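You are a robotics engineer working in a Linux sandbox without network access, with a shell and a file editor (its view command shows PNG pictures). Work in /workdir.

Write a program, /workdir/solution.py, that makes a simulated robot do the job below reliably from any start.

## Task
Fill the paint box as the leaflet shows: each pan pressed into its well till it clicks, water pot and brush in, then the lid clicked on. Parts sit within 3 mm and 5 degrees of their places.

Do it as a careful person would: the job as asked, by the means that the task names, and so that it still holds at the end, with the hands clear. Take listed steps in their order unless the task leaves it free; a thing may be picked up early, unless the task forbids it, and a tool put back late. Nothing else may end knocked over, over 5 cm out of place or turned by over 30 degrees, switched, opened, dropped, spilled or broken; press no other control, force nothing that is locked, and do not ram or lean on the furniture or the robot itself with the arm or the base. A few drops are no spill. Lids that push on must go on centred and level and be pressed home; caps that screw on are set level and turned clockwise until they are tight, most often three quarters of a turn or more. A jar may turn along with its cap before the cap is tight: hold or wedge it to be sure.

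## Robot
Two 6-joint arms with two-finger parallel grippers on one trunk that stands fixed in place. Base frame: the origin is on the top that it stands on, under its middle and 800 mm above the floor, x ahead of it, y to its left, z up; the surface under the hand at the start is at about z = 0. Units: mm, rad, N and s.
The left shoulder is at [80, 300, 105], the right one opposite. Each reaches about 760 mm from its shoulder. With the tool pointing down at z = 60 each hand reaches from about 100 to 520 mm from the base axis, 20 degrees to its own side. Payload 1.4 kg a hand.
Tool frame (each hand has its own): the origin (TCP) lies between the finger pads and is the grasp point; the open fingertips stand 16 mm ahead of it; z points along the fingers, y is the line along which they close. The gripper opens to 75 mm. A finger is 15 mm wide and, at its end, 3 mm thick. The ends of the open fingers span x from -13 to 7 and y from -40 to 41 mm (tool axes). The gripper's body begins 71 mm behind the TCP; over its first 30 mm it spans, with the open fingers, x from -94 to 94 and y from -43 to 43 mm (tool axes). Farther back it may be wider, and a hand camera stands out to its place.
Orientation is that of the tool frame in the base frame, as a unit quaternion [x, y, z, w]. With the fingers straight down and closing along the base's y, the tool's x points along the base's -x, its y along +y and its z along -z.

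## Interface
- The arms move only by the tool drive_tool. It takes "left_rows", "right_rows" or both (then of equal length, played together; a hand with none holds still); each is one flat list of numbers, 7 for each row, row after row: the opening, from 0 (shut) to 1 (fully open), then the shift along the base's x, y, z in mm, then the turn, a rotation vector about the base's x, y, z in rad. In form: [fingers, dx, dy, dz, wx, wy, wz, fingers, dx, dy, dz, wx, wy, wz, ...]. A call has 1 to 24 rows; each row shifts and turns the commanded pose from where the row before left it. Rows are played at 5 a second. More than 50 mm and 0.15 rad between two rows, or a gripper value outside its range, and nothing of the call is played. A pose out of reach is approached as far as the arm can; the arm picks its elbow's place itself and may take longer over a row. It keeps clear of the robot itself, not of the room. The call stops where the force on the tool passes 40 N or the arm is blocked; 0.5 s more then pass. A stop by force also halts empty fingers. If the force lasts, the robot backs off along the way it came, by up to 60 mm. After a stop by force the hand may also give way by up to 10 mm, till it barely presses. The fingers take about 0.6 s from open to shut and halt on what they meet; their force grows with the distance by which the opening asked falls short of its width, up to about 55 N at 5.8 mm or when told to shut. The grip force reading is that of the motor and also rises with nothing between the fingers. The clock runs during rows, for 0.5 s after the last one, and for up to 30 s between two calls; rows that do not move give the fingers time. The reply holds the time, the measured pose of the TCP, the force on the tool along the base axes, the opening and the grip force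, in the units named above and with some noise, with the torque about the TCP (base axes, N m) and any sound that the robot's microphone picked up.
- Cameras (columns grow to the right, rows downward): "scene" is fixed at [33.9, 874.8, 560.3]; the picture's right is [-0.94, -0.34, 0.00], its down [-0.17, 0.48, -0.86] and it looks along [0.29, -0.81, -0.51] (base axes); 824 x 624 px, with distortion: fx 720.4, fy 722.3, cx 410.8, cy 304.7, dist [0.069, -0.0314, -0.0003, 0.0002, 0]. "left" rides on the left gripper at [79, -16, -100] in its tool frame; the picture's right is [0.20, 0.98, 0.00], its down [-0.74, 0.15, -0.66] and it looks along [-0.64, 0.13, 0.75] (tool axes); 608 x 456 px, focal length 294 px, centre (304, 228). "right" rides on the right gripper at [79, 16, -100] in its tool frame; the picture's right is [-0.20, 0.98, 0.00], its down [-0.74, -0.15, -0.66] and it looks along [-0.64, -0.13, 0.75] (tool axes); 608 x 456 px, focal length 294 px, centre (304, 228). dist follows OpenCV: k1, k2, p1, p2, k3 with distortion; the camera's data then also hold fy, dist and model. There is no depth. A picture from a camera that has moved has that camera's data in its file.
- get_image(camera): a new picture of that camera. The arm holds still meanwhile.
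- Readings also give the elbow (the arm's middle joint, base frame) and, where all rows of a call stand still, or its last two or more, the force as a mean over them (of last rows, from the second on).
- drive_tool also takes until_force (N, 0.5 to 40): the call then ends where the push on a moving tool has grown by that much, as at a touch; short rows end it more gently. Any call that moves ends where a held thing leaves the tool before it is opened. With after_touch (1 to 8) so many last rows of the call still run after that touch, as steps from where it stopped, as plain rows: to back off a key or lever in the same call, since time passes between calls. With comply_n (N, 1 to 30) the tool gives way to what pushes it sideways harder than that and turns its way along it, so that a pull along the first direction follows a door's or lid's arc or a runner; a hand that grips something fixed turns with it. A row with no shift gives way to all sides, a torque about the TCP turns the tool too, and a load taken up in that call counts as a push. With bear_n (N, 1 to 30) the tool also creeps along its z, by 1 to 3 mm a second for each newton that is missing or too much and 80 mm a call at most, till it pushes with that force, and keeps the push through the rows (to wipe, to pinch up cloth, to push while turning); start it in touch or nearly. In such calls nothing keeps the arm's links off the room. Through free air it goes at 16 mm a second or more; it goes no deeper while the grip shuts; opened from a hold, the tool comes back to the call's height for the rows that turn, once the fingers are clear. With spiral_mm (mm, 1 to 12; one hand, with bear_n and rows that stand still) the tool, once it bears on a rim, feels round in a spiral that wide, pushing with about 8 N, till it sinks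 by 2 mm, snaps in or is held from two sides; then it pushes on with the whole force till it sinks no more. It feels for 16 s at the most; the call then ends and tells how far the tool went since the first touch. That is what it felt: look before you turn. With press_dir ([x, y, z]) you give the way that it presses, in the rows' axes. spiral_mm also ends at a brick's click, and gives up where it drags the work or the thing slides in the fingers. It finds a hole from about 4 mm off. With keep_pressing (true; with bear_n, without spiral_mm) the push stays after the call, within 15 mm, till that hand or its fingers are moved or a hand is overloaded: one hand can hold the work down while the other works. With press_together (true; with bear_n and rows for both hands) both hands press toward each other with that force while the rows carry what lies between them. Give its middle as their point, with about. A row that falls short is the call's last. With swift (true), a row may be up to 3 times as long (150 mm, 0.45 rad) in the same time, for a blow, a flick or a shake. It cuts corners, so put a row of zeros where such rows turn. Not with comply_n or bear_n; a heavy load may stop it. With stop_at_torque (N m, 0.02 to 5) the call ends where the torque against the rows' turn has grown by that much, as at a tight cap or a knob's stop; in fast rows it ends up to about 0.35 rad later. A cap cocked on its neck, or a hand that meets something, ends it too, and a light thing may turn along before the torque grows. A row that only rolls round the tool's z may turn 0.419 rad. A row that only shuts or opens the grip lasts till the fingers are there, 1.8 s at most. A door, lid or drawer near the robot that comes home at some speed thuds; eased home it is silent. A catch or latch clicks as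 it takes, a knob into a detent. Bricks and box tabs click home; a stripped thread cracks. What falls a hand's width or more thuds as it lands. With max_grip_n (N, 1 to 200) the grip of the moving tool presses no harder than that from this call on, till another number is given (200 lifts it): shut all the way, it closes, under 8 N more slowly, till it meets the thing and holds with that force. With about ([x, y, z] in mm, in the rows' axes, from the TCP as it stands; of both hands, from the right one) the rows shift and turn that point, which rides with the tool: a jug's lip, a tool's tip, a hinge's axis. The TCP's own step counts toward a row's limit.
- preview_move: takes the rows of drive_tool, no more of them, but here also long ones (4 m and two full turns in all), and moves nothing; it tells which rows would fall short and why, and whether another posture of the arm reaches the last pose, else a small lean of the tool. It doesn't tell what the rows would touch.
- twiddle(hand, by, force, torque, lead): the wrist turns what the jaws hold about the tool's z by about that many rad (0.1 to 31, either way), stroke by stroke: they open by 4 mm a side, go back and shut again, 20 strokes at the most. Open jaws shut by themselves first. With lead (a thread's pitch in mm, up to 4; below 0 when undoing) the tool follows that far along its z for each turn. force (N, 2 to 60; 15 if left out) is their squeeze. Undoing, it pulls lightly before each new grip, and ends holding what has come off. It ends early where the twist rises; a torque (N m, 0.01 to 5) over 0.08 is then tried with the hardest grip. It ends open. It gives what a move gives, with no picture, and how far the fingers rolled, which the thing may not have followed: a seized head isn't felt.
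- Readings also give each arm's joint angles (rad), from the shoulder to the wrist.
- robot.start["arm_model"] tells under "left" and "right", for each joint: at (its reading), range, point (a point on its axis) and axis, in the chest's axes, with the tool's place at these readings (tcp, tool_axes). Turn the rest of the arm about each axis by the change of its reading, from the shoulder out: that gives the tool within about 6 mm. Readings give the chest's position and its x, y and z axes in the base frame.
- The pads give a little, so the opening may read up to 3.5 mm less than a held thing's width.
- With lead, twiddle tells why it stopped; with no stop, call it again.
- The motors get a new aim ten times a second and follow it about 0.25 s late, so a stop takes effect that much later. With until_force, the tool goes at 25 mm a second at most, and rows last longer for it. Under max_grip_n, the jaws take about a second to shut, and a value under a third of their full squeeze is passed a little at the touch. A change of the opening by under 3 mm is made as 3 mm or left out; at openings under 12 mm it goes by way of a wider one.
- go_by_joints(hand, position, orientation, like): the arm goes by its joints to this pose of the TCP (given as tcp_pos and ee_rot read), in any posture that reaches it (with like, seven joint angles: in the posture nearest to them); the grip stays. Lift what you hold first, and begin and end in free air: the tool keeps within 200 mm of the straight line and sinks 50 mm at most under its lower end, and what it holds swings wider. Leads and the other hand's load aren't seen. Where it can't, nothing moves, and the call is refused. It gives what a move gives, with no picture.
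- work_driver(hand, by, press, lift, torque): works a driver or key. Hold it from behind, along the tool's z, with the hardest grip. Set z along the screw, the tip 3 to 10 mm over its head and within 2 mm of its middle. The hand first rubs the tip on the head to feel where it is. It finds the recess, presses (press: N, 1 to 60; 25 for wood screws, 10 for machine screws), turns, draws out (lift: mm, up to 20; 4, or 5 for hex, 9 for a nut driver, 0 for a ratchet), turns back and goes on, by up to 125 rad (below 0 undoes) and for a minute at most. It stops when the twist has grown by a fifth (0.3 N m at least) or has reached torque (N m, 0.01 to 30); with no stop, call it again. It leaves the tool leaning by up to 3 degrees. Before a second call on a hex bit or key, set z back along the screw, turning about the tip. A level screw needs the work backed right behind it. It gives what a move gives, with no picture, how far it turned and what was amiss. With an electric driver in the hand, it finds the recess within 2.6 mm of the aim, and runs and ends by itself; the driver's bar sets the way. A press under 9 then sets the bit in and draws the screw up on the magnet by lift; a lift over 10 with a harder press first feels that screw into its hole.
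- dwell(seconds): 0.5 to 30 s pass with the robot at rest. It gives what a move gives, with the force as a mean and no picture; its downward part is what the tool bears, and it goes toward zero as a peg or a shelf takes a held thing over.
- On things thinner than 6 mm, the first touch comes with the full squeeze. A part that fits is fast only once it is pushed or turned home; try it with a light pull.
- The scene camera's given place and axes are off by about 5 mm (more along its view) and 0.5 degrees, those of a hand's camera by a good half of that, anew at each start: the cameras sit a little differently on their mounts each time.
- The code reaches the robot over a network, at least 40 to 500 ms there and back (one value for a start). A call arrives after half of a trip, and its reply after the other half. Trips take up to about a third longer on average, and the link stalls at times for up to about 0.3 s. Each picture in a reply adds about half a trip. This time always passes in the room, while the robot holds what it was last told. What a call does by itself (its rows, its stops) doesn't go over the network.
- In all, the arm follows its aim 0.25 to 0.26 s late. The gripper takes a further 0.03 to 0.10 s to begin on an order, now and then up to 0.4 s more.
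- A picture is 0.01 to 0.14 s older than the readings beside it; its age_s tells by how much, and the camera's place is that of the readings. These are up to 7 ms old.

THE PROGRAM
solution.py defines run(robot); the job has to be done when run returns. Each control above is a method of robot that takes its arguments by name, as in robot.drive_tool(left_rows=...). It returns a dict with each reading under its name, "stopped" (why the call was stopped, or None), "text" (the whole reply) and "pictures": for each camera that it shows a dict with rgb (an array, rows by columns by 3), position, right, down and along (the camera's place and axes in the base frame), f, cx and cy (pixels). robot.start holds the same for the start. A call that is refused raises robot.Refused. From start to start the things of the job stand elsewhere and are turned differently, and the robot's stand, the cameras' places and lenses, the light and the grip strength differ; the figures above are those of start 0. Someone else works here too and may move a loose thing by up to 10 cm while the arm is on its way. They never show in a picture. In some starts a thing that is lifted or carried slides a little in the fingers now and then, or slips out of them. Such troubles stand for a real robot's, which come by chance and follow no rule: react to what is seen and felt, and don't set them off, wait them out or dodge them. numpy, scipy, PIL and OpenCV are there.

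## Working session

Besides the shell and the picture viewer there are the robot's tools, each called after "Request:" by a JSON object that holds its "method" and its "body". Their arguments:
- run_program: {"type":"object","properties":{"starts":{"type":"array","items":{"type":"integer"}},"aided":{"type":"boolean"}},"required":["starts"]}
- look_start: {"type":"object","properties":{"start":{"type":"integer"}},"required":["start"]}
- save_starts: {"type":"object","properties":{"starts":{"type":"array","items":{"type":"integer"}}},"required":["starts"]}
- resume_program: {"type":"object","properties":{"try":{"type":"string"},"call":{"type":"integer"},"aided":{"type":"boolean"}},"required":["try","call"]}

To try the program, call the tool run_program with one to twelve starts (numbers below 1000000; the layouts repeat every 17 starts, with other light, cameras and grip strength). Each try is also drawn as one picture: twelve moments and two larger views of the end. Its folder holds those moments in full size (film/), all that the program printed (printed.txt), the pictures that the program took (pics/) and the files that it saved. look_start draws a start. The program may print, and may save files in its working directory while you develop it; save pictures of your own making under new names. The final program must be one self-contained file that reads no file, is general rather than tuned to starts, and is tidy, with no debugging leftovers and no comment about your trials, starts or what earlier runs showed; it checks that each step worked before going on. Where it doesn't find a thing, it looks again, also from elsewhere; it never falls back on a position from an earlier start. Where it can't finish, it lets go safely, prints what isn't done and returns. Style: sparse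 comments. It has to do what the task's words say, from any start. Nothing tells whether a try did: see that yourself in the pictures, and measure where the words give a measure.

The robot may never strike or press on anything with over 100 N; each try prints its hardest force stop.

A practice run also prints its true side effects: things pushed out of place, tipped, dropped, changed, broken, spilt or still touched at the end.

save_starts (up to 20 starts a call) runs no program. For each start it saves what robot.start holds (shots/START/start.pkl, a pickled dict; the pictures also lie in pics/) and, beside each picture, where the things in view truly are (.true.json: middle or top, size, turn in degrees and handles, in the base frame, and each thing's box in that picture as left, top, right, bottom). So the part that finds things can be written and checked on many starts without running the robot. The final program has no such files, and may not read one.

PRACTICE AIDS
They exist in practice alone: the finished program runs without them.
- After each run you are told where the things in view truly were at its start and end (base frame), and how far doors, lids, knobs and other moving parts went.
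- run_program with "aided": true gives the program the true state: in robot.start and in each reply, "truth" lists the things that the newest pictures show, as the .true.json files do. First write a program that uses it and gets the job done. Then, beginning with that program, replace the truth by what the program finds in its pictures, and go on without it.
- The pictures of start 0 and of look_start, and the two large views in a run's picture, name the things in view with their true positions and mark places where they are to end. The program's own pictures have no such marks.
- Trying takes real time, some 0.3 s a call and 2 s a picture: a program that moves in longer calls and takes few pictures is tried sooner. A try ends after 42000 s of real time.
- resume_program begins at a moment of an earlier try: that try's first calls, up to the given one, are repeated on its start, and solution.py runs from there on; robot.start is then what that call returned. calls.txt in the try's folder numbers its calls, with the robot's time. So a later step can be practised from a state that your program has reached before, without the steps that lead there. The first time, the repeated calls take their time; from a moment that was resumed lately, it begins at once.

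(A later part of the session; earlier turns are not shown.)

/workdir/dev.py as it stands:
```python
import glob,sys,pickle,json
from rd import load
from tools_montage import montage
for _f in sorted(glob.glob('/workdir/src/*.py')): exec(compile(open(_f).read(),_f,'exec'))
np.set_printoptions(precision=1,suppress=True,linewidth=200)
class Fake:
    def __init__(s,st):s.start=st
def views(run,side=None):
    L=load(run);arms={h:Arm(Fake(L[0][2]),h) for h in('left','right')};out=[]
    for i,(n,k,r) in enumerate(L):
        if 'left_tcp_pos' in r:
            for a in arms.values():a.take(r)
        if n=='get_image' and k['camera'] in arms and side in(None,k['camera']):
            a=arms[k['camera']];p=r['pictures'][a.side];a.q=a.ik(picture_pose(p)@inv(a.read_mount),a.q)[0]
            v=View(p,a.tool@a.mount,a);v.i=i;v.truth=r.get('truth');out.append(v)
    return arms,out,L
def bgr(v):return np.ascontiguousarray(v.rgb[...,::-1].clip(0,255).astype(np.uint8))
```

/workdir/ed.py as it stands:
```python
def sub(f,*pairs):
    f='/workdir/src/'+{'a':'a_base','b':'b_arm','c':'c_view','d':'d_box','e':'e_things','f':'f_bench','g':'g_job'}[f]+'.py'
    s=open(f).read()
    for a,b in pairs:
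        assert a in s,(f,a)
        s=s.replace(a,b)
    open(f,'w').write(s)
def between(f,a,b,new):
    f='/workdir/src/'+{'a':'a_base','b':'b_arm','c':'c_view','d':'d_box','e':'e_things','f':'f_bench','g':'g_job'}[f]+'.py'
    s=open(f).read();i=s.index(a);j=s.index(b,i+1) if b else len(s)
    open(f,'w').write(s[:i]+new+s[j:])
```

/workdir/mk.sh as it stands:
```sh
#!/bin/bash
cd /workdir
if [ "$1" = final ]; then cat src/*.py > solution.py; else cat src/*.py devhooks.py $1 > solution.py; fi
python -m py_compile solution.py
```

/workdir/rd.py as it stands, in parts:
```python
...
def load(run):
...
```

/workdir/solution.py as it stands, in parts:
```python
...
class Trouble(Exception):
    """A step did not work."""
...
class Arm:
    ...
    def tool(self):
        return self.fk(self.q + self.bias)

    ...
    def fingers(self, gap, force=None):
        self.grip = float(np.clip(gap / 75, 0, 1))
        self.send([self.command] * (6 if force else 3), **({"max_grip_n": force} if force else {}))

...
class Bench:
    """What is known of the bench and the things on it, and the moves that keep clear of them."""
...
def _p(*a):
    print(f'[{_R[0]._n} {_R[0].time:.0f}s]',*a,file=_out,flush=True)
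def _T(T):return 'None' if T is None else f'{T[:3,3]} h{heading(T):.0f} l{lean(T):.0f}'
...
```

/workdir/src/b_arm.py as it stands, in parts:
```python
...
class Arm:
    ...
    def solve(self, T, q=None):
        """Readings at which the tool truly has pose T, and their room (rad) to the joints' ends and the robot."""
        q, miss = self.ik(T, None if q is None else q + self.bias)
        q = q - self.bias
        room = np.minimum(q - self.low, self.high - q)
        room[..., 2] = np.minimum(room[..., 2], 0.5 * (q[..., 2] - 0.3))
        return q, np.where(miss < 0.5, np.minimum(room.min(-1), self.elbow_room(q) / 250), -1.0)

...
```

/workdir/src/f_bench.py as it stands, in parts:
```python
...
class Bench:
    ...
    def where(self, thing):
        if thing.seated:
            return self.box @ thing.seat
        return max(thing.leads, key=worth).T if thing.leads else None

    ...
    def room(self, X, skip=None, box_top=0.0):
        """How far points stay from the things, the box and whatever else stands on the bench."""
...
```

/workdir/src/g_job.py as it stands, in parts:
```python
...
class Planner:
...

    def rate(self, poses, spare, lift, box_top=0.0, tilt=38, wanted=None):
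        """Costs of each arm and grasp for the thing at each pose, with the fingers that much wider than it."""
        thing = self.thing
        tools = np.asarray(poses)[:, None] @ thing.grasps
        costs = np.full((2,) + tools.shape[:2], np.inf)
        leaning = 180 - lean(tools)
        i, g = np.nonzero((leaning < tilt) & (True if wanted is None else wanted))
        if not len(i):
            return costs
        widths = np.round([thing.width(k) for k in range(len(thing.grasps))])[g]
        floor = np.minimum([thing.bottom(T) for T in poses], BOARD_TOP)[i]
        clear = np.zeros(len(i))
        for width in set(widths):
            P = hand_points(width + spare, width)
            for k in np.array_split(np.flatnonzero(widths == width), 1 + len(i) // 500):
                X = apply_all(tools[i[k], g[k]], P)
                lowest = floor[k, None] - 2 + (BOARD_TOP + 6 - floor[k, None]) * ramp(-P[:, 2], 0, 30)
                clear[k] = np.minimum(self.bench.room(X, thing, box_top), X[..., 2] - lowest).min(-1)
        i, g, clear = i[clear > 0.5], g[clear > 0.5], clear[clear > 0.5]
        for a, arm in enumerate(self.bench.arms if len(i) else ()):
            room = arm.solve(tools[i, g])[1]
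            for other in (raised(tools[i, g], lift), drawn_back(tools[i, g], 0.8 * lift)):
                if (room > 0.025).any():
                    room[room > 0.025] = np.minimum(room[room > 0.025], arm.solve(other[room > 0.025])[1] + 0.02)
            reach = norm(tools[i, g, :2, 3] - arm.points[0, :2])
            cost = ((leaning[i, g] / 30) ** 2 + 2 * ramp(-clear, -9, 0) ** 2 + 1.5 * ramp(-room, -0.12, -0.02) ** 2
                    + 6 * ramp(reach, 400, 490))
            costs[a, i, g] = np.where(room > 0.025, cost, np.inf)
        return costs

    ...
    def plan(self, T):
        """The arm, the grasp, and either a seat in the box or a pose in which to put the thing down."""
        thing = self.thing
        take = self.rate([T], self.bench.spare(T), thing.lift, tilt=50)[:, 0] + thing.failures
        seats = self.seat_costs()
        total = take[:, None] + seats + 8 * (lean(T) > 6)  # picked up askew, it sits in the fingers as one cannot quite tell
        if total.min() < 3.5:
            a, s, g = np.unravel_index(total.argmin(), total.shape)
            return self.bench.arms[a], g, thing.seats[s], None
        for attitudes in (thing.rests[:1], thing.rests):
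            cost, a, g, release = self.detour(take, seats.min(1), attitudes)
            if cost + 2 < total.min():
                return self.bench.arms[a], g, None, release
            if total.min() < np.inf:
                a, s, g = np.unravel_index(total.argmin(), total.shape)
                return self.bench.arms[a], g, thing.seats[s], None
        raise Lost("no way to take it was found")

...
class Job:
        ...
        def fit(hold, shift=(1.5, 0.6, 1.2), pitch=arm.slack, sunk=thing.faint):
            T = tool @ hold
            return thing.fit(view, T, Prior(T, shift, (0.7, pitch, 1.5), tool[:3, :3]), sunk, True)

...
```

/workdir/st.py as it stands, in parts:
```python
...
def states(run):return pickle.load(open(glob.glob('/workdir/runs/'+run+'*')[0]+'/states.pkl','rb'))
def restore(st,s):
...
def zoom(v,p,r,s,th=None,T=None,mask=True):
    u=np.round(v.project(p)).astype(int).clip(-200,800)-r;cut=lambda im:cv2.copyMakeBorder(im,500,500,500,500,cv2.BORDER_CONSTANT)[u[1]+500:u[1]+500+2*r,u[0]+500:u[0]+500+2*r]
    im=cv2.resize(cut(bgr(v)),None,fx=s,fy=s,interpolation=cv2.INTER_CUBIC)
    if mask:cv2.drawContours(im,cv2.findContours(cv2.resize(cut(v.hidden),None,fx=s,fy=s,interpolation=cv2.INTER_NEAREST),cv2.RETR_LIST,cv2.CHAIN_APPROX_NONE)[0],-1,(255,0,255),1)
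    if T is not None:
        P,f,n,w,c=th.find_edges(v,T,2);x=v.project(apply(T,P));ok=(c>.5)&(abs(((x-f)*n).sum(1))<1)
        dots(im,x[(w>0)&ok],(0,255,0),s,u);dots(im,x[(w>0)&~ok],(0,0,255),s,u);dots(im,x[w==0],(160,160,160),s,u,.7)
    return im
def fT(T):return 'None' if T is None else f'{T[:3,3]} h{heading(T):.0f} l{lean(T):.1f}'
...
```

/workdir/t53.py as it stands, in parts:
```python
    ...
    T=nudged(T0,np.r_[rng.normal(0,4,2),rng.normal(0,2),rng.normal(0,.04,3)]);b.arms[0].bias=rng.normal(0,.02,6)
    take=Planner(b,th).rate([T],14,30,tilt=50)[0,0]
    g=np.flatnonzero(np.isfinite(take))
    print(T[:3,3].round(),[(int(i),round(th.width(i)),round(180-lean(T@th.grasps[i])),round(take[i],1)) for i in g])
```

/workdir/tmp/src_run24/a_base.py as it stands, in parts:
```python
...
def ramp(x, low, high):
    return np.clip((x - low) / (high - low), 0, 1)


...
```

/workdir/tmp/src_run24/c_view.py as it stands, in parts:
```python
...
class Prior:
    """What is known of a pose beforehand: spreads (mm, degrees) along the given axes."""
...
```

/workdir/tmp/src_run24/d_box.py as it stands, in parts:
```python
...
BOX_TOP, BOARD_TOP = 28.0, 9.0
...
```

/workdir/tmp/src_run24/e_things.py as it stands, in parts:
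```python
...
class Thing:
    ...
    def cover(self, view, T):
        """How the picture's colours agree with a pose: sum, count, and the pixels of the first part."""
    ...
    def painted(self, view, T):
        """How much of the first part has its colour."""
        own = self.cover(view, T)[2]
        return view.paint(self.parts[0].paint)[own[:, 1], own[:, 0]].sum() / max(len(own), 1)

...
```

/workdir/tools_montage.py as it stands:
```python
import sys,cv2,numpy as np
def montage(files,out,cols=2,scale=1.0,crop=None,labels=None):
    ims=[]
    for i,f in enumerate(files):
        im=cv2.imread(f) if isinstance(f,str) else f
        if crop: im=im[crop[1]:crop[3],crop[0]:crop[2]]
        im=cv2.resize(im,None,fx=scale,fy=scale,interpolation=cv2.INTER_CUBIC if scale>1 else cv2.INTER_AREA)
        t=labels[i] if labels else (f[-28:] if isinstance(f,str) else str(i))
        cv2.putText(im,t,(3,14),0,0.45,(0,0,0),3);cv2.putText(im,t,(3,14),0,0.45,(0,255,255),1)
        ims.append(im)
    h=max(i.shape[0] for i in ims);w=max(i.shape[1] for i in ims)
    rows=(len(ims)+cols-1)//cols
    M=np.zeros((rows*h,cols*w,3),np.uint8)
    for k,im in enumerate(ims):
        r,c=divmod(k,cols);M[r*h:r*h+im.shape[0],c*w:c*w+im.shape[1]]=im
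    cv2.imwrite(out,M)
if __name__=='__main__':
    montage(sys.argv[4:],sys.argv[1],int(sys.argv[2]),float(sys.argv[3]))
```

```bash
cd /workdir && python - <<'E'
from ed import *
sub('g',('box_top=0.0, tilt=38, wanted=None):','box_top=0.0, tilt=38, least=0.025, wanted=None):'),
('(BOARD_TOP + 6 - floor','(BOARD_TOP + 4 - floor'),
('''                if (room > 0.025).any():
                    room[room > 0.025] = np.minimum(room[room > 0.025], arm.solve(other[room > 0.025])[1] + 0.02)
''','''                if (room > least).any():
                    room[room > least] = np.minimum(room[room > least], arm.solve(other[room > least])[1] + 0.02)
'''),
('''                    + 6 * ramp(reach, 400, 490))
            costs[a, i, g] = np.where(room > 0.025, cost, np.inf)''','''                    + 10 * ramp(-room, -0.025, 0) + 6 * ramp(reach, 400, 490))
            costs[a, i, g] = np.where(room > least, cost, np.inf)'''),
('thing.lift, tilt=50)[:, 0]','thing.lift, tilt=50, least=0)[:, 0]'))
E
sed -i 's/tilt=50)/tilt=50,least=0)/; s/round(take\[i\],1)/round(float(take[i]),1)/' t53.py; python t53.py; python t23.py 1 9 12 13 15
```

```text
[[  0.    0.2   1.  134. ]
 [ -0.    1.   -0.2 253. ]
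 [ -1.    0.    0.   11. ]
 [  0.    0.    0.    1. ]]
[135. 252.  12.] [(10, 32, 29, 2.0)]
[125. 252.   9.] [(10, 32, 28, 4.1)]
[138. 253.  10.] [(10, 32, 29, 1.8)]
[131. 252.  13.] [(9, 32, 16, 3.5), (10, 32, 28, 1.4)]
[141. 258.  12.] [(10, 32, 29, 1.7)]
[132. 248.  14.] [(9, 32, 18, 10.4), (10, 32, 30, 1.8)]
[138. 251.  15.] [(9, 32, 16, 9.8), (10, 32, 28, 1.6)]
[129. 256.  12.] [(9, 32, 17, 11.5), (10, 32, 29, 1.8)]
[135. 251.   8.] [(10, 32, 31, 1.9)]
[125. 255.  10.] [(9, 32, 18, 11.4), (10, 32, 30, 1.7)]
[137. 256.  11.] [(10, 32, 29, 7.0)]
[135. 258.  11.] [(9, 32, 22, 1.9), (10, 32, 34, 1.8)]
[135. 252.   7.] [(9, 32, 16, 10.8), (10, 32, 28, 1.6)]
[135. 253.   9.] [(9, 32, 19, 10.3), (10, 32, 30, 1.7)]
[141. 257.  13.] [(10, 32, 32, 2.0)]
[133. 249.  12.] [(9, 32, 17, 4.6), (10, 32, 29, 1.4)]
[138. 253.  10.] [(9, 32, 17, 10.4), (10, 32, 28, 1.6)]
[137. 251.  11.] [(10, 32, 28, 2.0)]
[134. 251.   9.] [(9, 32, 21, 1.3), (10, 32, 32, 1.8)]
[132. 249.  10.] [(10, 32, 32, 4.4)]
[139. 252.  13.] [(9, 32, 22, 7.1), (10, 32, 34, 2.8)]
[138. 249.  13.] [(9, 32, 17, 3.9), (10, 32, 29, 1.4)]
[134. 256.  10.] [(10, 32, 27, 7.8)]
[134. 250.   8.] [(10, 32, 32, 2.2)]
1 [410.0, -50.0] yel l32/0 | ora l32/0 | red l32/0 | pin l32/0>(229,104,l0) r32/0 | pur l32/0 | blu l32/0 | gre l32/0 | bro l32/0 | wat l36/0>(233,118,l0) r36/0 | bru r12/12 | lid r24/0 9s
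9 [360.0, -50.0] yel l32/0 | ora l32/60>(349,84,l30) l32/0 | red l32/0 | pin l32/0 | pur r32/0 | blu l32/0 | gre l32/0 | bro l32/0 | wat r36/0 | bru r12/12 | lid r24/0 1s
12 [410.0, -50.0] yel l32/0 | ora l32/0 | red l32/60>(289,114,l30) l32/0 | pin l32/12 | pur l32/0 | blu l32/0 | gre l32/0 | bro l32/0 | wat r36/0 | bru r12/12 | lid r24/0 3s
13 [360.0, 0.0] yel l32/0 | ora l22/12 | red l32/0 | pin l32/0 | pur l22/0 | blu l22/0 | gre l32/60>(179,184,l30) l32/0 | bro l32/0 | wat l36/0 | bru r12/12 | lid r24/0 1s
15 [410.0, -50.0] yel l32/0 | ora l32/0 | red l32/0 | pin l32/12 | pur l32/0 | blu l32/0 | gre l32/96>(229,114,l90) l32/60>(229,134,l30) l32/0 | bro l32/0 | wat l36/0>(233,118,l0) r36/0 | bru r12/12 | lid r24/0 16s
```

```bash
cd /workdir; cat > drophook.py <<'E'

_plan={};_travel=Bench.travel
def _drop(b,arm,goal):
    if not _plan:
        rng=np.random.default_rng(int(np.asarray(_R[0].start['pictures']['left']['rgb']).sum()))
        names=[t.name for t in b.things]
        for n in list(rng.choice(names[:8],2,replace=False))+[names[8+rng.integers(3)]]:_plan[str(n)]=rng.uniform(.15,1.1)
        _p('DROPS',_plan)
    f=_plan.get(arm.load.name) if arm.load else None
    if not f:return _travel(b,arm,goal)
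    _plan[arm.load.name]=None
    follow=arm.follow
    arm.follow=lambda path,still:follow(path[:max(2,int(len(path)*f))],1)
    try:_travel(b,arm,goal)
    finally:del arm.follow
    _p('!! DROP',arm.load.name,_T(arm.tool@arm.hold))
    arm.fingers(arm.width+10);arm.fingers(0)
    raise Trouble('test drop')
Bench.travel=_drop
CUT=260
E
./mk.sh drophook.py && tail -3 solution.py
```

```text
    raise Trouble('test drop')
Bench.travel=_drop
CUT=260
```

Request:
{"method": "run_program", "body": {"starts": [102,103,104,105,106,111,123,133], "aided": true}}

```text
start 102: the program ran to its end; ended at 1417 s after 727 calls; force stops 0; side effects: none; picture: runs/025_start102/film.png
truly, at the start (base frame, mm): little water pot middle [197.0, 218.0, 20.0], turned 26.0 degrees; short mop brush middle [410.0, 50.0, 23.0], turned 59.0 degrees; yellow paint pan middle [345.0, 315.0, 17.0], turned -90.0 degrees; orange paint pan middle [193.0, 331.0, 12.0], turned -170.0 degrees; red paint pan middle [355.0, 240.0, 17.0], turned -50.0 degrees; pink paint pan middle [421.0, 363.0, 13.0], turned 10.0 degrees; purple paint pan middle [246.0, 293.0, 17.0], turned -54.0 degrees; blue paint pan middle [420.0, 315.0, 17.0], turned -90.0 degrees; green paint pan middle [474.0, 266.0, 14.0], turned -123.0 degrees; brown paint pan middle [477.0, 329.0, 12.0], turned -179.0 degrees; paint box lid middle [348.0, -177.0, 37.0], turned -5.0 degrees; paint dish middle [550.0, -340.0, 11.0], turned 90.0 degrees; paint dish middle [560.0, -245.0, 11.0], turned 90.0 degrees; paint box leaflet middle [633.0, 256.0, 133.0], turned -90.0 degrees; blunt pencil middle [364.0, -490.0, 3.0], turned 95.0 degrees; paint dish middle [550.0, -150.0, 11.0], turned 90.0 degrees
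truly, at the end (base frame, mm): little water pot middle [299.0, -24.0, 36.0], turned 2.0 degrees; short mop brush middle [239.0, 47.0, 29.0], turned -90.0 degrees; yellow paint pan middle [318.0, 131.0, 30.0], turned 90.0 degrees; orange paint pan middle [140.0, 337.0, 8.0], turned -68.0 degrees; red paint pan middle [318.0, 55.0, 30.0], turned -89.0 degrees; pink paint pan middle [319.0, 17.0, 30.0], turned -89.0 degrees; purple paint pan middle [269.0, 130.0, 30.0], turned -90.0 degrees; blue paint pan middle [269.0, 92.0, 30.0], turned -89.0 degrees; green paint pan middle [269.0, 54.0, 30.0], turned 91.0 degrees; brown paint pan middle [270.0, 16.0, 30.0], turned -89.0 degrees; paint box lid middle [348.0, -177.0, 37.0], turned -5.0 degrees; rinsing jar middle [270.0, -570.0, 50.0], turned 90.0 degrees; blunt pencil middle [364.0, -490.0, 3.0], turned 95.0 degrees; blunt pencil middle [392.0, -500.0, 3.0], turned 91.0 degrees; blunt pencil middle [420.0, -510.0, 3.0], turned 87.0 degrees; sharpener button middle [548.0, -490.0, 119.0], slid to -0.0 (shut 0.0, open 4.0)
truly, parts that move: hair dryer switch turns from -12 (shut) to 12 (open) degrees: -12 at the start, -12 to -12 on the way, -12 at the end; shavings tray slides from 0 (shut) to 55 (open) mm: 0 at the start, 0 to 0 on the way, 0 at the end; sharpener button slides from 0 (shut) to 4 (open) mm: -0 at the start, -0 to -0 on the way, -0 at the end
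orange pan: the left hand was stopped: out of reach
orange pan: test drop
orange pan: the left hand was stopped: out of reach
orange pan: the left hand was stopped: out of reach
orange pan: the left hand was stopped: out of reach
orange pan: the left hand was stopped: out of reach
orange pan: the left hand was stopped: out of reach
orange pan: the left hand was stopped: out of reach
orange pan: the left hand was stopped: out of reach
orange pan: the left hand was stopped: out of reach
blue pan: test drop
brown pan: the fingers do not hold it as they should
brown pan: the fingers do not hold it as they should
brush: test drop
orange pan: the left hand was stopped: out of reach
orange pan: the left hand was stopped: out of reach
orange pan: the left hand was stopped: out of reach
orange pan: the left hand was stopped: out of reach
orange pan: the left hand was stopped: out of reach
orange pan: the left hand was stopped: out of reach
orange pan: the left hand was stopped: out of reach
orange pan: the left hand was stopped: out of reach
orange pan: the left hand was stopped: out of reach
orange pan: the left hand was stopped: out of reach
orange pan: the left hand was stopped: out of reach
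orange pan: the left hand was stopped: out of reach
orange pan: the left hand was stopped: out of reach
orange pan: the left hand was stopped: out of reach
orange pan: the left hand was stopped: out of reach
orange pan: the left hand was stopped: out of reach
orange pan: the left hand was stopped: out of reach
orange pan: the left hand was stopped: out of reach
orange pan: the left hand was stopped: out of reach
orange pan: the left hand was stopped: out of reach
Not done: orange pan, lid

start 103: the program ran to its end; ended at 1176 s after 547 calls; force stops 0; side effects: none; picture: runs/025_start103/film.png
truly, at the start (base frame, mm): little water pot middle [240.0, 220.0, 23.0], turned 118.0 degrees; short mop brush middle [410.0, -50.0, 23.0], turned 55.0 degrees; yellow paint pan middle [380.0, 155.0, 17.0], turned 16.0 degrees; orange paint pan middle [207.0, 162.0, 17.0], turned -57.0 degrees; red paint pan middle [378.0, 289.0, 8.0], turned 39.0 degrees; pink paint pan middle [336.0, 154.0, 17.0], turned -7.0 degrees; purple paint pan middle [270.0, 159.0, 17.0], turned -90.0 degrees; blue paint pan middle [437.0, 255.0, 16.0], turned -157.0 degrees; green paint pan middle [423.0, 349.0, 8.0], turned -144.0 degrees; brown paint pan middle [469.0, 156.0, 16.0], turned 45.0 degrees; paint box lid middle [324.0, -327.0, 37.0], turned -166.0 degrees; paint dish middle [550.0, -250.0, 11.0], turned 90.0 degrees; paint dish middle [560.0, -345.0, 11.0], turned 90.0 degrees; paint dish middle [550.0, -440.0, 11.0], turned 90.0 degrees; dish of linseed oil middle [540.0, -130.0, 11.0], turned 90.0 degrees; paint box leaflet middle [620.0, 155.0, 133.0], turned -92.0 degrees
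truly, at the end (base frame, mm): little water pot middle [299.0, -124.0, 36.0], turned 111.0 degrees; short mop brush middle [238.0, -50.0, 28.0], turned -4.0 degrees; yellow paint pan middle [318.0, 31.0, 30.0], turned -91.0 degrees; orange paint pan middle [318.0, -7.0, 30.0], turned -90.0 degrees; red paint pan middle [318.0, -45.0, 30.0], turned -90.0 degrees; pink paint pan middle [318.0, -83.0, 30.0], turned -90.0 degrees; purple paint pan middle [269.0, 31.0, 30.0], turned -89.0 degrees; blue paint pan middle [269.0, -7.0, 30.0], turned 90.0 degrees; green paint pan middle [269.0, -45.0, 30.0], turned 90.0 degrees; brown paint pan middle [269.0, -83.0, 30.0], turned 90.0 degrees; paint box lid middle [285.0, -49.0, 50.0], turned -90.0 degrees; blunt pencil middle [364.0, -590.0, 3.0], turned 95.0 degrees; blunt pencil middle [392.0, -600.0, 3.0], turned 91.0 degrees; rinsing jar middle [270.0, -670.0, 50.0], turned 90.0 degrees; blunt pencil middle [420.0, -610.0, 3.0], turned 87.0 degrees; hair dryer switch middle [518.0, 512.0, 51.0], turned to -12.0 degrees (shut -12.0, open 12.0)
truly, parts that move: hair dryer switch turns from -12 (shut) to 12 (open) degrees: -12 at the start, -12 to -12 on the way, -12 at the end; sharpener button slides from 0 (shut) to 4 (open) mm: -0 at the start, -0 to -0 on the way, -0 at the end; staple gun lever turns from 0 (shut) to 22 (open) degrees: -0 at the start, -0 to -0 on the way, -0 at the end
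red pan: test drop
pink pan: it does not go in
green pan: test drop
water pot: test drop
The paint box is filled and shut.

start 104: the program ran to its end; ended at 851 s after 415 calls; force stops 0; side effects: none; picture: runs/025_start104/film.png
truly, at the start (base frame, mm): little water pot middle [238.0, 165.0, 23.0], turned 74.0 degrees; yellow paint pan middle [319.0, 262.0, 17.0], turned -32.0 degrees; orange paint pan middle [213.0, 285.0, 17.0], turned -25.0 degrees; red paint pan middle [331.0, 198.0, 17.0], turned 28.0 degrees; pink paint pan middle [417.0, 355.0, 8.0], turned 91.0 degrees; purple paint pan middle [224.0, 227.0, 17.0], turned 82.0 degrees; blue paint pan middle [294.0, 373.0, 8.0], turned -53.0 degrees; green paint pan middle [365.0, 287.0, 17.0], turned 2.0 degrees; brown paint pan middle [422.0, 242.0, 15.0], turned 84.0 degrees; paint box lid middle [276.0, -283.0, 37.0], turned 166.0 degrees; paint dish middle [510.0, -295.0, 11.0], turned 90.0 degrees; paint dish middle [500.0, -200.0, 11.0], turned 90.0 degrees; paint dish middle [500.0, -390.0, 11.0], turned 90.0 degrees; paint box leaflet middle [566.0, 198.0, 133.0], turned -88.0 degrees; gesso tub middle [610.0, -360.0, 30.0], turned -90.0 degrees; varnish tub middle [615.0, -240.0, 30.0], turned -90.0 degrees
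truly, at the end (base frame, mm): little water pot middle [249.0, -75.0, 36.0], turned 136.0 degrees; short mop brush middle [187.0, 4.0, 30.0], turned 177.0 degrees; yellow paint pan middle [268.0, 81.0, 30.0], turned -90.0 degrees; red paint pan middle [268.0, 5.0, 30.0], turned 91.0 degrees; pink paint pan middle [268.0, -33.0, 30.0], turned -89.0 degrees; purple paint pan middle [219.0, 81.0, 30.0], turned -90.0 degrees; blue paint pan middle [219.0, 43.0, 30.0], turned 90.0 degrees; paint box lid middle [235.0, 1.0, 50.0], turned -90.0 degrees; blunt pencil middle [314.0, -540.0, 3.0], turned 95.0 degrees; blunt pencil middle [342.0, -550.0, 3.0], turned 91.0 degrees; blunt pencil middle [370.0, -560.0, 3.0], turned 87.0 degrees; sharpener button middle [498.0, -540.0, 119.0], slid to -0.0 (shut 0.0, open 4.0); rinsing jar middle [220.0, -620.0, 50.0], turned 90.0 degrees; paint dish middle [500.0, -390.0, 11.0], turned 90.0 degrees; hair dryer switch middle [468.0, 562.0, 51.0], turned to -12.0 degrees (shut -12.0, open 12.0); pencil sharpener middle [530.0, -540.0, 58.0], turned -90.0 degrees
truly, parts that move: hair dryer switch turns from -12 (shut) to 12 (open) degrees: -12 at the start, -12 to -12 on the way, -12 at the end; sharpener button slides from 0 (shut) to 4 (open) mm: -0 at the start, -0 to -0 on the way, -0 at the end
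yellow pan: test drop
green pan: test drop
brush: test drop
The paint box is filled and shut.

start 105: the program ran to its end; ended at 1964 s after 802 calls; force stops 0; side effects: none; picture: runs/025_start105/film.png
truly, at the start (base frame, mm): little water pot middle [247.0, 276.0, 23.0], turned -124.0 degrees; short mop brush middle [410.0, 100.0, 23.0], turned 61.0 degrees; yellow paint pan middle [378.0, 378.0, 17.0], turned 176.0 degrees; orange paint pan middle [229.0, 395.0, 17.0], turned -75.0 degrees; red paint pan middle [453.0, 465.0, 8.0], turned 107.0 degrees; pink paint pan middle [430.0, 314.0, 17.0], turned -165.0 degrees; purple paint pan middle [301.0, 388.0, 17.0], turned 34.0 degrees; blue paint pan middle [337.0, 492.0, 8.0], turned 43.0 degrees; green paint pan middle [371.0, 320.0, 17.0], turned -58.0 degrees; brown paint pan middle [341.0, 264.0, 17.0], turned -51.0 degrees; paint box lid middle [375.0, -196.0, 37.0], turned -103.0 degrees; paint dish middle [550.0, -290.0, 11.0], turned 90.0 degrees; blunt pencil middle [364.0, -440.0, 3.0], turned 95.0 degrees; blunt pencil middle [392.0, -450.0, 3.0], turned 91.0 degrees; sharpener button middle [548.0, -440.0, 119.0], slid to -0.0 (shut 0.0, open 4.0); blunt pencil middle [420.0, -460.0, 3.0], turned 87.0 degrees
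truly, at the end (base frame, mm): little water pot middle [298.0, 25.0, 36.0], turned 96.0 degrees; short mop brush middle [237.0, 101.0, 29.0], turned 0.0 degrees; yellow paint pan middle [317.0, 180.0, 30.0], turned -89.0 degrees; orange paint pan middle [317.0, 142.0, 30.0], turned 90.0 degrees; red paint pan middle [317.0, 104.0, 30.0], turned -90.0 degrees; pink paint pan middle [317.0, 66.0, 30.0], turned 90.0 degrees; purple paint pan middle [268.0, 180.0, 30.0], turned 91.0 degrees; blue paint pan middle [425.0, 230.0, 17.0], turned 4.0 degrees; green paint pan middle [268.0, 104.0, 30.0], turned -90.0 degrees; brown paint pan middle [268.0, 66.0, 30.0], turned 90.0 degrees; paint box lid middle [375.0, -196.0, 37.0], turned -103.0 degrees; rinsing jar middle [270.0, -520.0, 50.0], turned 90.0 degrees; dish of linseed oil middle [540.0, 20.0, 11.0], turned 90.0 degrees; paint box leaflet middle [634.0, 292.0, 133.0], turned -90.0 degrees; glass muller middle [640.0, 20.0, 51.0], turned 90.0 degrees; blunt pencil middle [364.0, -440.0, 3.0], turned 95.0 degrees
truly, parts that move: sharpener button slides from 0 (shut) to 4 (open) mm: -0 at the start, -0 to -0 on the way, -0 at the end; hair dryer switch turns from -12 (shut) to 12 (open) degrees: -12 at the start, -12 to -12 on the way, -12 at the end; paint mixer switch turns from -12 (shut) to 12 (open) degrees: -12 at the start, -12 to -12 on the way, -12 at the end
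blue pan: test drop
blue pan: it is not where it was
blue pan: it is not where it was
blue pan: it is not where it was
blue pan: it is not where it was
blue pan: it is not where it was
blue pan: it is not where it was
blue pan: it is not where it was
brown pan: test drop
brush: test drop
blue pan: it is not where it was
blue pan: it is not where it was
blue pan: it is not where it was
blue pan: it is not where it was
blue pan: it is not where it was
blue pan: it is not where it was
cut off

start 106: the program ran to its end; ended at 1051 s after 476 calls; force stops 0; side effects: none; picture: runs/025_start106/film.png
truly, at the start (base frame, mm): little water pot middle [215.0, 228.0, 23.0], turned 83.0 degrees; short mop brush middle [410.0, 50.0, 23.0], turned 54.0 degrees; yellow paint pan middle [344.0, 289.0, 17.0], turned -26.0 degrees; orange paint pan middle [294.0, 199.0, 17.0], turned 159.0 degrees; red paint pan middle [409.0, 388.0, 8.0], turned 122.0 degrees; pink paint pan middle [342.0, 410.0, 8.0], turned -4.0 degrees; purple paint pan middle [210.0, 339.0, 17.0], turned 42.0 degrees; blue paint pan middle [391.0, 278.0, 17.0], turned -157.0 degrees; green paint pan middle [348.0, 206.0, 17.0], turned -42.0 degrees; brown paint pan middle [471.0, 431.0, 8.0], turned -130.0 degrees; paint box lid middle [317.0, -191.0, 37.0], turned 131.0 degrees; paint dish middle [550.0, -340.0, 11.0], turned 90.0 degrees; paint dish middle [560.0, -245.0, 11.0], turned 90.0 degrees; paint box leaflet middle [625.0, 247.0, 133.0], turned -88.0 degrees; blunt pencil middle [364.0, -490.0, 3.0], turned 95.0 degrees; paint dish middle [550.0, -150.0, 11.0], turned 90.0 degrees
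truly, at the end (base frame, mm): little water pot middle [297.0, -25.0, 36.0], turned -67.0 degrees; short mop brush middle [237.0, 49.0, 28.0], turned 180.0 degrees; yellow paint pan middle [317.0, 130.0, 30.0], turned 89.0 degrees; orange paint pan middle [317.0, 92.0, 30.0], turned 90.0 degrees; red paint pan middle [317.0, 54.0, 30.0], turned -90.0 degrees; pink paint pan middle [317.0, 16.0, 30.0], turned -90.0 degrees; purple paint pan middle [268.0, 130.0, 30.0], turned -91.0 degrees; blue paint pan middle [268.0, 92.0, 30.0], turned 90.0 degrees; green paint pan middle [268.0, 54.0, 30.0], turned -90.0 degrees; brown paint pan middle [268.0, 16.0, 30.0], turned 91.0 degrees; paint box lid middle [284.0, 50.0, 50.0], turned -90.0 degrees; rinsing jar middle [270.0, -570.0, 50.0], turned 90.0 degrees; blunt pencil middle [364.0, -490.0, 3.0], turned 95.0 degrees; blunt pencil middle [392.0, -500.0, 3.0], turned 91.0 degrees; blunt pencil middle [420.0, -510.0, 3.0], turned 87.0 degrees; sharpener button middle [548.0, -490.0, 119.0], slid to -0.0 (shut 0.0, open 4.0)
truly, parts that move: hair dryer switch turns from -12 (shut) to 12 (open) degrees: -12 at the start, -12 to -12 on the way, -12 at the end; sharpener button slides from 0 (shut) to 4 (open) mm: -0 at the start, -0 to -0 on the way, -0 at the end
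yellow pan: test drop
pink pan: test drop
brush: test drop
The paint box is filled and shut.

start 111: the program ran to its end; ended at 1943 s after 822 calls; force stops 0; side effects: none; picture: runs/025_start111/film.png
truly, at the start (base frame, mm): little water pot middle [220.0, 103.0, 23.0], turned -90.0 degrees; short mop brush middle [360.0, -50.0, 23.0], turned 56.0 degrees; yellow paint pan middle [310.0, 149.0, 17.0], turned -103.0 degrees; orange paint pan middle [134.0, 253.0, 11.0], turned -14.0 degrees; red paint pan middle [309.0, 307.0, 8.0], turned 142.0 degrees; pink paint pan middle [273.0, 202.0, 17.0], turned 47.0 degrees; purple paint pan middle [146.0, 88.0, 14.0], turned 76.0 degrees; blue paint pan middle [426.0, 145.0, 12.0], turned -6.0 degrees; green paint pan middle [424.0, 201.0, 14.0], turned 94.0 degrees; brown paint pan middle [376.0, 329.0, 8.0], turned 9.0 degrees; paint box lid middle [281.0, -242.0, 37.0], turned 174.0 degrees; paint dish middle [500.0, -250.0, 11.0], turned 90.0 degrees; paint dish middle [510.0, -345.0, 11.0], turned 90.0 degrees; paint dish middle [500.0, -440.0, 11.0], turned 90.0 degrees; paint box leaflet middle [569.0, 150.0, 133.0], turned -94.0 degrees; dish of linseed oil middle [490.0, -130.0, 11.0], turned 90.0 degrees
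truly, at the end (base frame, mm): short mop brush middle [188.0, -48.0, 28.0], turned -2.0 degrees; yellow paint pan middle [268.0, 31.0, 30.0], turned 89.0 degrees; orange paint pan middle [170.0, 220.0, 17.0], turned 79.0 degrees; red paint pan middle [268.0, -45.0, 30.0], turned 90.0 degrees; pink paint pan middle [268.0, -83.0, 30.0], turned 90.0 degrees; purple paint pan middle [219.0, 31.0, 30.0], turned -89.0 degrees; blue paint pan middle [219.0, -7.0, 30.0], turned -90.0 degrees; green paint pan middle [219.0, -45.0, 30.0], turned -90.0 degrees; paint box lid middle [281.0, -242.0, 37.0], turned 173.0 degrees; paint box board middle [285.0, -50.0, 11.0], turned -90.0 degrees; porcelain paint box middle [235.0, -49.0, 19.0], turned -90.0 degrees; paint dish middle [500.0, -250.0, 11.0], turned 90.0 degrees; hair dryer switch middle [468.0, 512.0, 51.0], turned to -12.0 degrees (shut -12.0, open 12.0); dish of linseed oil middle [488.0, -137.0, 11.0], turned 92.0 degrees; paint dish middle [510.0, -345.0, 11.0], turned 90.0 degrees; hair dryer middle [483.0, 468.0, 36.0], turned -90.0 degrees
truly, parts that move: hair dryer switch turns from -12 (shut) to 12 (open) degrees: -12 at the start, -12 to -12 on the way, -12 at the end; sharpener button slides from 0 (shut) to 4 (open) mm: -0 at the start, -0 to -0 on the way, -0 at the end
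orange pan: test drop
orange pan: it is not where it was
orange pan: the orange pan was not found
orange pan: no way to take it was found
purple pan: the right hand cannot reach
brown pan: no way to take it was found
brown pan: it is not where it was
brown pan: test drop
brush: test drop
orange pan: it is not where it was
cut off

start 123: the program ran to its end; ended at 834 s after 373 calls; force stops 0; side effects: none; picture: runs/025_start123/film.png
truly, at the start (base frame, mm): little water pot middle [215.0, 228.0, 23.0], turned 83.0 degrees; short mop brush middle [410.0, 50.0, 23.0], turned 54.0 degrees; yellow paint pan middle [344.0, 289.0, 17.0], turned -26.0 degrees; orange paint pan middle [294.0, 199.0, 17.0], turned 159.0 degrees; red paint pan middle [409.0, 388.0, 8.0], turned 122.0 degrees; pink paint pan middle [342.0, 410.0, 8.0], turned -4.0 degrees; purple paint pan middle [210.0, 339.0, 17.0], turned 42.0 degrees; blue paint pan middle [391.0, 278.0, 17.0], turned -157.0 degrees; green paint pan middle [348.0, 206.0, 17.0], turned -42.0 degrees; brown paint pan middle [471.0, 431.0, 8.0], turned -130.0 degrees; paint box lid middle [317.0, -191.0, 37.0], turned 131.0 degrees; paint dish middle [550.0, -340.0, 11.0], turned 90.0 degrees; paint dish middle [560.0, -245.0, 11.0], turned 90.0 degrees; paint box leaflet middle [625.0, 247.0, 133.0], turned -88.0 degrees; blunt pencil middle [364.0, -490.0, 3.0], turned 95.0 degrees; paint dish middle [550.0, -150.0, 11.0], turned 90.0 degrees
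truly, at the end (base frame, mm): little water pot middle [298.0, -24.0, 36.0], turned 153.0 degrees; short mop brush middle [237.0, 51.0, 28.0], turned -180.0 degrees; yellow paint pan middle [317.0, 130.0, 30.0], turned -90.0 degrees; orange paint pan middle [317.0, 92.0, 30.0], turned 90.0 degrees; red paint pan middle [317.0, 54.0, 30.0], turned -90.0 degrees; pink paint pan middle [317.0, 16.0, 30.0], turned -89.0 degrees; purple paint pan middle [268.0, 130.0, 30.0], turned -90.0 degrees; blue paint pan middle [268.0, 92.0, 30.0], turned 90.0 degrees; green paint pan middle [268.0, 54.0, 30.0], turned -90.0 degrees; brown paint pan middle [268.0, 16.0, 30.0], turned 90.0 degrees; paint box lid middle [284.0, 50.0, 50.0], turned -90.0 degrees; rinsing jar middle [270.0, -570.0, 50.0], turned 90.0 degrees; blunt pencil middle [364.0, -490.0, 3.0], turned 95.0 degrees; blunt pencil middle [392.0, -500.0, 3.0], turned 91.0 degrees; blunt pencil middle [420.0, -510.0, 3.0], turned 87.0 degrees; sharpener button middle [548.0, -490.0, 119.0], slid to -0.0 (shut 0.0, open 4.0)
truly, parts that move: hair dryer switch turns from -12 (shut) to 12 (open) degrees: -12 at the start, -12 to -12 on the way, -12 at the end; sharpener button slides from 0 (shut) to 4 (open) mm: -0 at the start, -0 to -0 on the way, -0 at the end
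pink pan: test drop
green pan: test drop
water pot: test drop
The paint box is filled and shut.

start 133: the program ran to its end; ended at 991 s after 483 calls; force stops 0; side effects: none; picture: runs/025_start133/film.png
truly, at the start (base frame, mm): little water pot middle [291.0, 171.0, 23.0], turned -134.0 degrees; short mop brush middle [410.0, -50.0, 23.0], turned 62.0 degrees; yellow paint pan middle [324.0, 233.0, 17.0], turned 30.0 degrees; orange paint pan middle [194.0, 167.0, 12.0], turned -3.0 degrees; red paint pan middle [450.0, 259.0, 14.0], turned 147.0 degrees; pink paint pan middle [489.0, 157.0, 8.0], turned 180.0 degrees; purple paint pan middle [198.0, 220.0, 14.0], turned -95.0 degrees; blue paint pan middle [409.0, 195.0, 17.0], turned -80.0 degrees; green paint pan middle [345.0, 159.0, 17.0], turned -90.0 degrees; brown paint pan middle [386.0, 245.0, 17.0], turned 29.0 degrees; paint box lid middle [382.0, -325.0, 37.0], turned 92.0 degrees; paint dish middle [550.0, -250.0, 11.0], turned 90.0 degrees; paint dish middle [560.0, -345.0, 11.0], turned 90.0 degrees; paint dish middle [550.0, -440.0, 11.0], turned 90.0 degrees; dish of linseed oil middle [540.0, -130.0, 11.0], turned 90.0 degrees; hair dryer switch middle [518.0, 512.0, 51.0], turned to -12.0 degrees (shut -12.0, open 12.0)
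truly, at the end (base frame, mm): little water pot middle [298.0, -124.0, 36.0], turned -55.0 degrees; short mop brush middle [238.0, -49.0, 28.0], turned -4.0 degrees; yellow paint pan middle [318.0, 31.0, 30.0], turned -90.0 degrees; orange paint pan middle [318.0, -7.0, 30.0], turned -90.0 degrees; red paint pan middle [318.0, -45.0, 30.0], turned 90.0 degrees; purple paint pan middle [269.0, 31.0, 30.0], turned 90.0 degrees; blue paint pan middle [269.0, -7.0, 30.0], turned 90.0 degrees; green paint pan middle [269.0, -45.0, 30.0], turned -90.0 degrees; paint box lid middle [285.0, -49.0, 50.0], turned -90.0 degrees; blunt pencil middle [364.0, -590.0, 3.0], turned 95.0 degrees; blunt pencil middle [392.0, -600.0, 3.0], turned 91.0 degrees; rinsing jar middle [270.0, -670.0, 50.0], turned 90.0 degrees; blunt pencil middle [420.0, -610.0, 3.0], turned 87.0 degrees; hair dryer switch middle [518.0, 512.0, 51.0], turned to -12.0 degrees (shut -12.0, open 12.0); paint dish middle [550.0, -440.0, 11.0], turned 90.0 degrees; paint dish middle [560.0, -345.0, 11.0], turned 90.0 degrees
truly, parts that move: hair dryer switch turns from -12 (shut) to 12 (open) degrees: -12 at the start, -12 to -12 on the way, -12 at the end; sharpener button slides from 0 (shut) to 4 (open) mm: -0 at the start, -0 to -0 on the way, -0 at the end; staple gun lever turns from 0 (shut) to 22 (open) degrees: -0 at the start, -0 to -0 on the way, -0 at the end
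orange pan: test drop
red pan: test drop
water pot: test drop
The paint box is filled and shut.
```

```bash
cd /workdir; grep -n -A60 "DROP blue" runs/025_start105/trace.txt | cut -c1-220
```

```text
118:[195 428s] !! DROP blue pan [354.  297.5  74.9] h-22 l7
119-[197 432s]   !! enter test drop
120-[197 432s]   !! insert test drop
121-[197 432s]  > recover
122-[201 438s]   notice []
123-[203 443s]   notice []
124-[205 450s]   notice []
125-[207 455s]   notice []
126-[209 459s]   notice [('[325.1 319.1  15.6] h-34 l175', 0.9, 48)]
127-[209 459s] FOUND blue pan [325.1 319.1  15.6] h-34 l175 0.9 true [329.0, 309.0, 17.0] h146.0 l180
128-[209 459s] plan left g 30 w 22 pitch 180 picklean 5 put [411.4 245.2  16.7] h180 l180 6.8s
129-[211 470s]   notice [('[324.9 317.8  17.7] h-33 l178', 0.96, 45)]
130-[216 479s]  picked gap 21.0 hold-nominal [ 0.5  0.  -0.4  0.   0.   0. ]
131-[216 479s]  > put_down
132-[219 489s]   hold [ 2.4  0.6  1.2 -0.2  0.1  0.9] 0.95 [409.3 247.8  34.2] h179 l180 true [411.0, 242.0, 35.0] h0.0 l179
133-[220 492s]   at [ 144.4  100.9  -12.  -125.9 -128.6   -0. ] true [414.0, 240.0, 19.0] h0.0 l179
134-[223 497s]  let go true [415.0, 240.0, 17.0] h2.0 l180
135-[225 501s]   notice [('[412.3 249.7  17.6] h-177 l179', 0.96, 46)]
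136-[225 501s] FOUND blue pan [412.3 249.7  17.6] h-177 l179 0.96 true [415.0, 240.0, 17.0] h2.0 l180
137-[225 501s] plan left g 0 w 32 pitch 180 picklean 1 put [421.5 235.4  16.7] h180 l180 7.0s
138-[227 512s]   notice [('[413.3 249.4  18.1] h-176 l178', 0.92, 49)]
139-[233 522s]  picked gap 31.9 hold-nominal [0.3 0.  0.7 0.  0.  0. ]
140-[233 522s]  > put_down
141-[235 525s]   hold [ 1.1  0.6  1.6  0.1  0.2 -0.5] 0.88 [419.7 236.9  34.8] h-180 l180 true [422.0, 230.0, 36.0] h-1.0 l179
142-[236 528s]   at [ 154.7   91.   -11.8 -128.7  125.7   -0.1] true [425.0, 230.0, 20.0] h-1.0 l179
143-[239 532s]  let go true [424.0, 228.0, 17.0] h-1.0 l180
144-[241 535s]   notice [('[420.  234.5  17.7] h-180 l180', 0.85, 41), ('[595.9 153.   14.6] h-150 l83', 0.41, 10)]
145-[241 535s] FOUND blue pan [420.  234.5  17.7] h-180 l180 0.85 true [424.0, 228.0, 17.0] h-1.0 l180
146-[241 535s] plan left g 93 w 22 pitch 144 picklean 36 put [401.5 235.   26.4] h0 l106 6.9s
147-[244 550s]   notice []
148-[244 550s]  > recover
149-[260 586s] survey left
150-[273 615s] survey right
151-[276 627s]   notice [('[421.  236.6  17.5] h-180 l179', 0.95, 45), ('[593.3 155.3  18. ] h-170 l92', 0.3, 15)]
152-[276 627s] FOUND blue pan [421.  236.6  17.5] h-180 l179 0.95 true [424.0, 228.0, 17.0] h-1.0 l180
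153-[276 627s] plan left g 93 w 22 pitch 144 picklean 37 put [431.3 245.6  26.4] h0 l106 6.7s
154-[279 641s]   notice []
155-[279 641s]  > recover
156-[294 675s] survey left
157-[307 708s] survey right
158-[310 720s]   notice [('[421.3 237.3  17.9] h-178 l179', 0.95, 46), ('[590.4 154.8  14.2] h171 l0', 0.22, 11)]
159-[310 720s] FOUND blue pan [421.3 237.3  17.9] h-178 l179 0.95 true [424.0, 228.0, 17.0] h0.0 l180
160-[310 720s] plan left g 93 w 22 pitch 144 picklean 36 put [421.3 245.4  26.4] h0 l106 6.8s
161-[313 735s]   notice []
162-[313 735s]  > recover
163-[329 770s] survey left
164-[343 805s] survey right
165-[346 815s]   notice [('[421.6 237.4  17.5] h-178 l179', 0.94, 47)]
166-[346 815s] FOUND blue pan [421.6 237.4  17.5] h-178 l179 0.94 true [424.0, 228.0, 17.0] h1.0 l180
167-[346 815s] plan left g 93 w 22 pitch 144 picklean 36 put [419.  246.8  26.4] h0 l106 6.8s
168-[349 830s]   notice []
169-[349 830s]  > recover
170-[363 858s] survey left
171-[376 891s] survey right
172-[379 902s]   notice [('[421.2 237.2  17.5] h-178 l179', 0.95, 46)]
173-[379 902s] FOUND blue pan [421.2 237.2  17.5] h-178 l179 0.95 true [424.0, 228.0, 17.0] h1.0 l180
174-[379 902s] plan left g 93 w 22 pitch 144 picklean 36 put [401.5 235.   26.4] h0 l106 7.1s
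175-[382 918s]   notice []
176-[382 918s]  > recover
177-[398 954s] survey left
178-[411 986s] survey right
```

```bash
cd /workdir && (python grab.py 025_start105 280 & python grab.py 025_start102 200; wait); cat > t54.py <<'E'
from st import *
st,S=states('025_start105');ims=[]
for n in (241,244,279):
    j,b,a,v=restore(st,S[n]);th=b.named['blue pan'];T=S[n]['where']['blue pan']
    s=th.fit(v,T,Prior(T,(4,4,1.5),2.8),shaded=True)
    print(n,fT(T),fT(s.T),s.mark,s.edges,th.painted(v,s.T),len(th.cover(v,s.T)[2]))
    ims.append(zoom(v,T[:3,3],70,4,th,s.T))
cv2.imwrite('tmp/m.png',np.hstack(ims))
E
python t54.py; grep -n -A400 "FOUND orange" runs/025_start102/trace.txt | cut -c1-200 | head -50
```

```text
orange pan: the left hand was stopped: out of reach
orange pan: test drop
orange pan: the left hand was stopped: out of reach
orange pan: the left hand was stopped: out of reach
orange pan: the left hand was stopped: out of reach
orange pan: the left hand was stopped: out of reach
orange pan: the left hand was stopped: out of reach
orange pan: the left hand was stopped: out of reach
orange pan: the left hand was stopped: out of reach
orange pan: the left hand was stopped: out of reach
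54 states
blue pan: test drop
blue pan: it is not where it was
blue pan: it is not where it was
71 states
241 [423.  236.6  18.2] h-180 l179.8 [420.2 234.5  17.7] h-179 l177.7 0.633670652956108 32.000367974283456 0.8535468 390
244 [420.  234.5  17.7] h-180 l179.7 [419.8 237.7  17.6] h-179 l179.5 0.0 0.0 0.0 0
279 [421.  236.6  17.5] h-180 l178.7 [420.5 238.1  17.2] h-178 l178.9 0.0 0.0 0.0 0
41:[72 161s] FOUND orange pan [183.3 337.3  15.7] h11 l22 0.93 true [193.0, 331.0, 12.0] h-170.0 l34
42-[72 161s] plan left g 18 w 32 pitch 36 picklean 14 put [318.1 313.4  16.8] h90 l0 0.3s
43-[74 164s]   notice [('[184.5 337.7  11.9] h10 l38', 0.93, 70)]
44-[76 168s]   !! pick the left hand was stopped: out of reach
45-[76 168s]  > recover
46-[80 173s]   notice [('[183.4 336.8  16.1] h11 l19', 0.9, 59)]
47:[80 173s] FOUND orange pan [183.4 336.8  16.1] h11 l19 0.9 true [193.0, 331.0, 12.0] h-170.0 l34
48-[80 173s] plan left g 18 w 32 pitch 36 picklean 17 put [410.8 195.5  16.8] h90 l0 0.3s
49-[82 176s]   notice [('[184.7 337.9  12. ] h8 l38', 0.93, 70)]
50-[86 184s]  picked gap 31.8 hold-nominal [-0.7  0.  -0.5  0.   0.   0. ]
51-[86 184s]  > put_down
52-[87 186s] !! DROP orange pan [217.6 311.9  63.1] h24 l20
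53-[89 189s]   !! put_down test drop
54-[89 189s]  > recover
55-[93 195s]   notice [('[134.2 343.    7.5] h113 l0', 0.75, 45)]
56-[95 201s]   notice [('[128.9 343.1   8.3] h113 l0', 0.86, 72)]
57:[95 201s] FOUND orange pan [128.9 343.1   8.3] h113 l0 0.86 true [140.0, 337.0, 8.0] h-68.0 l0
58-[95 201s] plan left g 108 w 22 pitch 36 picklean 36 put [410.8 195.5  16.8] h180 l0 0.4s
59-[97 208s]   notice [('[130.9 342.2  12.6] h112 l0', 0.94, 56)]
60-[99 211s]   !! pick the left hand was stopped: out of reach
61-[99 211s]  > recover
62-[103 218s]   notice [('[129.1 343.4   8.6] h112 l0', 0.82, 67)]
63:[103 218s] FOUND orange pan [129.1 343.4   8.6] h112 l0 0.82 true [140.0, 337.0, 8.0] h-68.0 l0
64-[103 218s] plan left g 108 w 22 pitch 36 picklean 36 put [400.8 195.3  16.8] h180 l0 0.4s
65-[105 224s]   notice [('[130.3 342.5  11.8] h111 l11', 0.94, 65)]
66-[107 227s]   !! pick the left hand was stopped: out of reach
67-[107 227s]  > recover
68-[111 234s]   notice [('[129.  343.2   8.8] h112 l0', 0.83, 69)]
69:[111 234s] FOUND orange pan [129.  343.2   8.8] h112 l0 0.83 true [140.0, 337.0, 8.0] h-68.0 l0
70-[111 234s] plan left g 108 w 22 pitch 36 picklean 36 put [411.  185.5  16.8] h180 l0 0.4s
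71-[113 239s]   notice [('[131.1 341.9  12.6] h112 l0', 0.92, 57)]
72-[115 242s]   !! pick the left hand was stopped: out of reach
73-[115 242s]  > recover
74-[119 249s]   notice [('[129.  343.7   8. ] h113 l0', 0.81, 67)]
75:[119 249s] FOUND orange pan [129.  343.7   8. ] h113 l0 0.81 true [140.0, 337.0, 8.0] h-68.0 l0
76-[119 249s] plan left g 108 w 22 pitch 36 picklean 36 put [410.8 195.5  16.8] h180 l0 0.4s
77-[121 255s]   notice [('[131.1 342.2  12.3] h112 l0', 0.94, 58)]
78-[123 258s]   !! pick the left hand was stopped: out of reach
79-[123 258s]  > recover
80-[127 265s]   notice [('[129.2 343.4   8.6] h113 l0', 0.8, 67)]
81:[127 265s] FOUND orange pan [129.2 343.4   8.6] h113 l0 0.8 true [140.0, 337.0, 8.0] h-68.0 l0
82-[127 265s] plan left g 108 w 22 pitch 36 picklean 36 put [410.8 195.5  16.8] h180 l0 0.4s
83-[129 271s]   notice [('[131.2 342.   12.6] h112 l0', 0.95, 58)]
84-[131 274s]   !! pick the left hand was stopped: out of reach
85-[131 274s]  > recover
86-[135 280s]   notice [('[129.1 343.3   8.7] h112 l0', 0.82, 68)]
87:[135 280s] FOUND orange pan [129.1 343.3   8.7] h112 l0 0.82 true [140.0, 337.0, 8.0] h-68.0 l0
88-[135 280s] plan left g 108 w 22 pitch 36 picklean 36 put [308.5 293.2  16.8] h180 l0 0.4s
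89-[137 286s]   notice [('[130.2 342.5  12. ] h112 l13', 0.93, 64)]
90-[139 289s]   !! pick the left hand was stopped: out of reach
```

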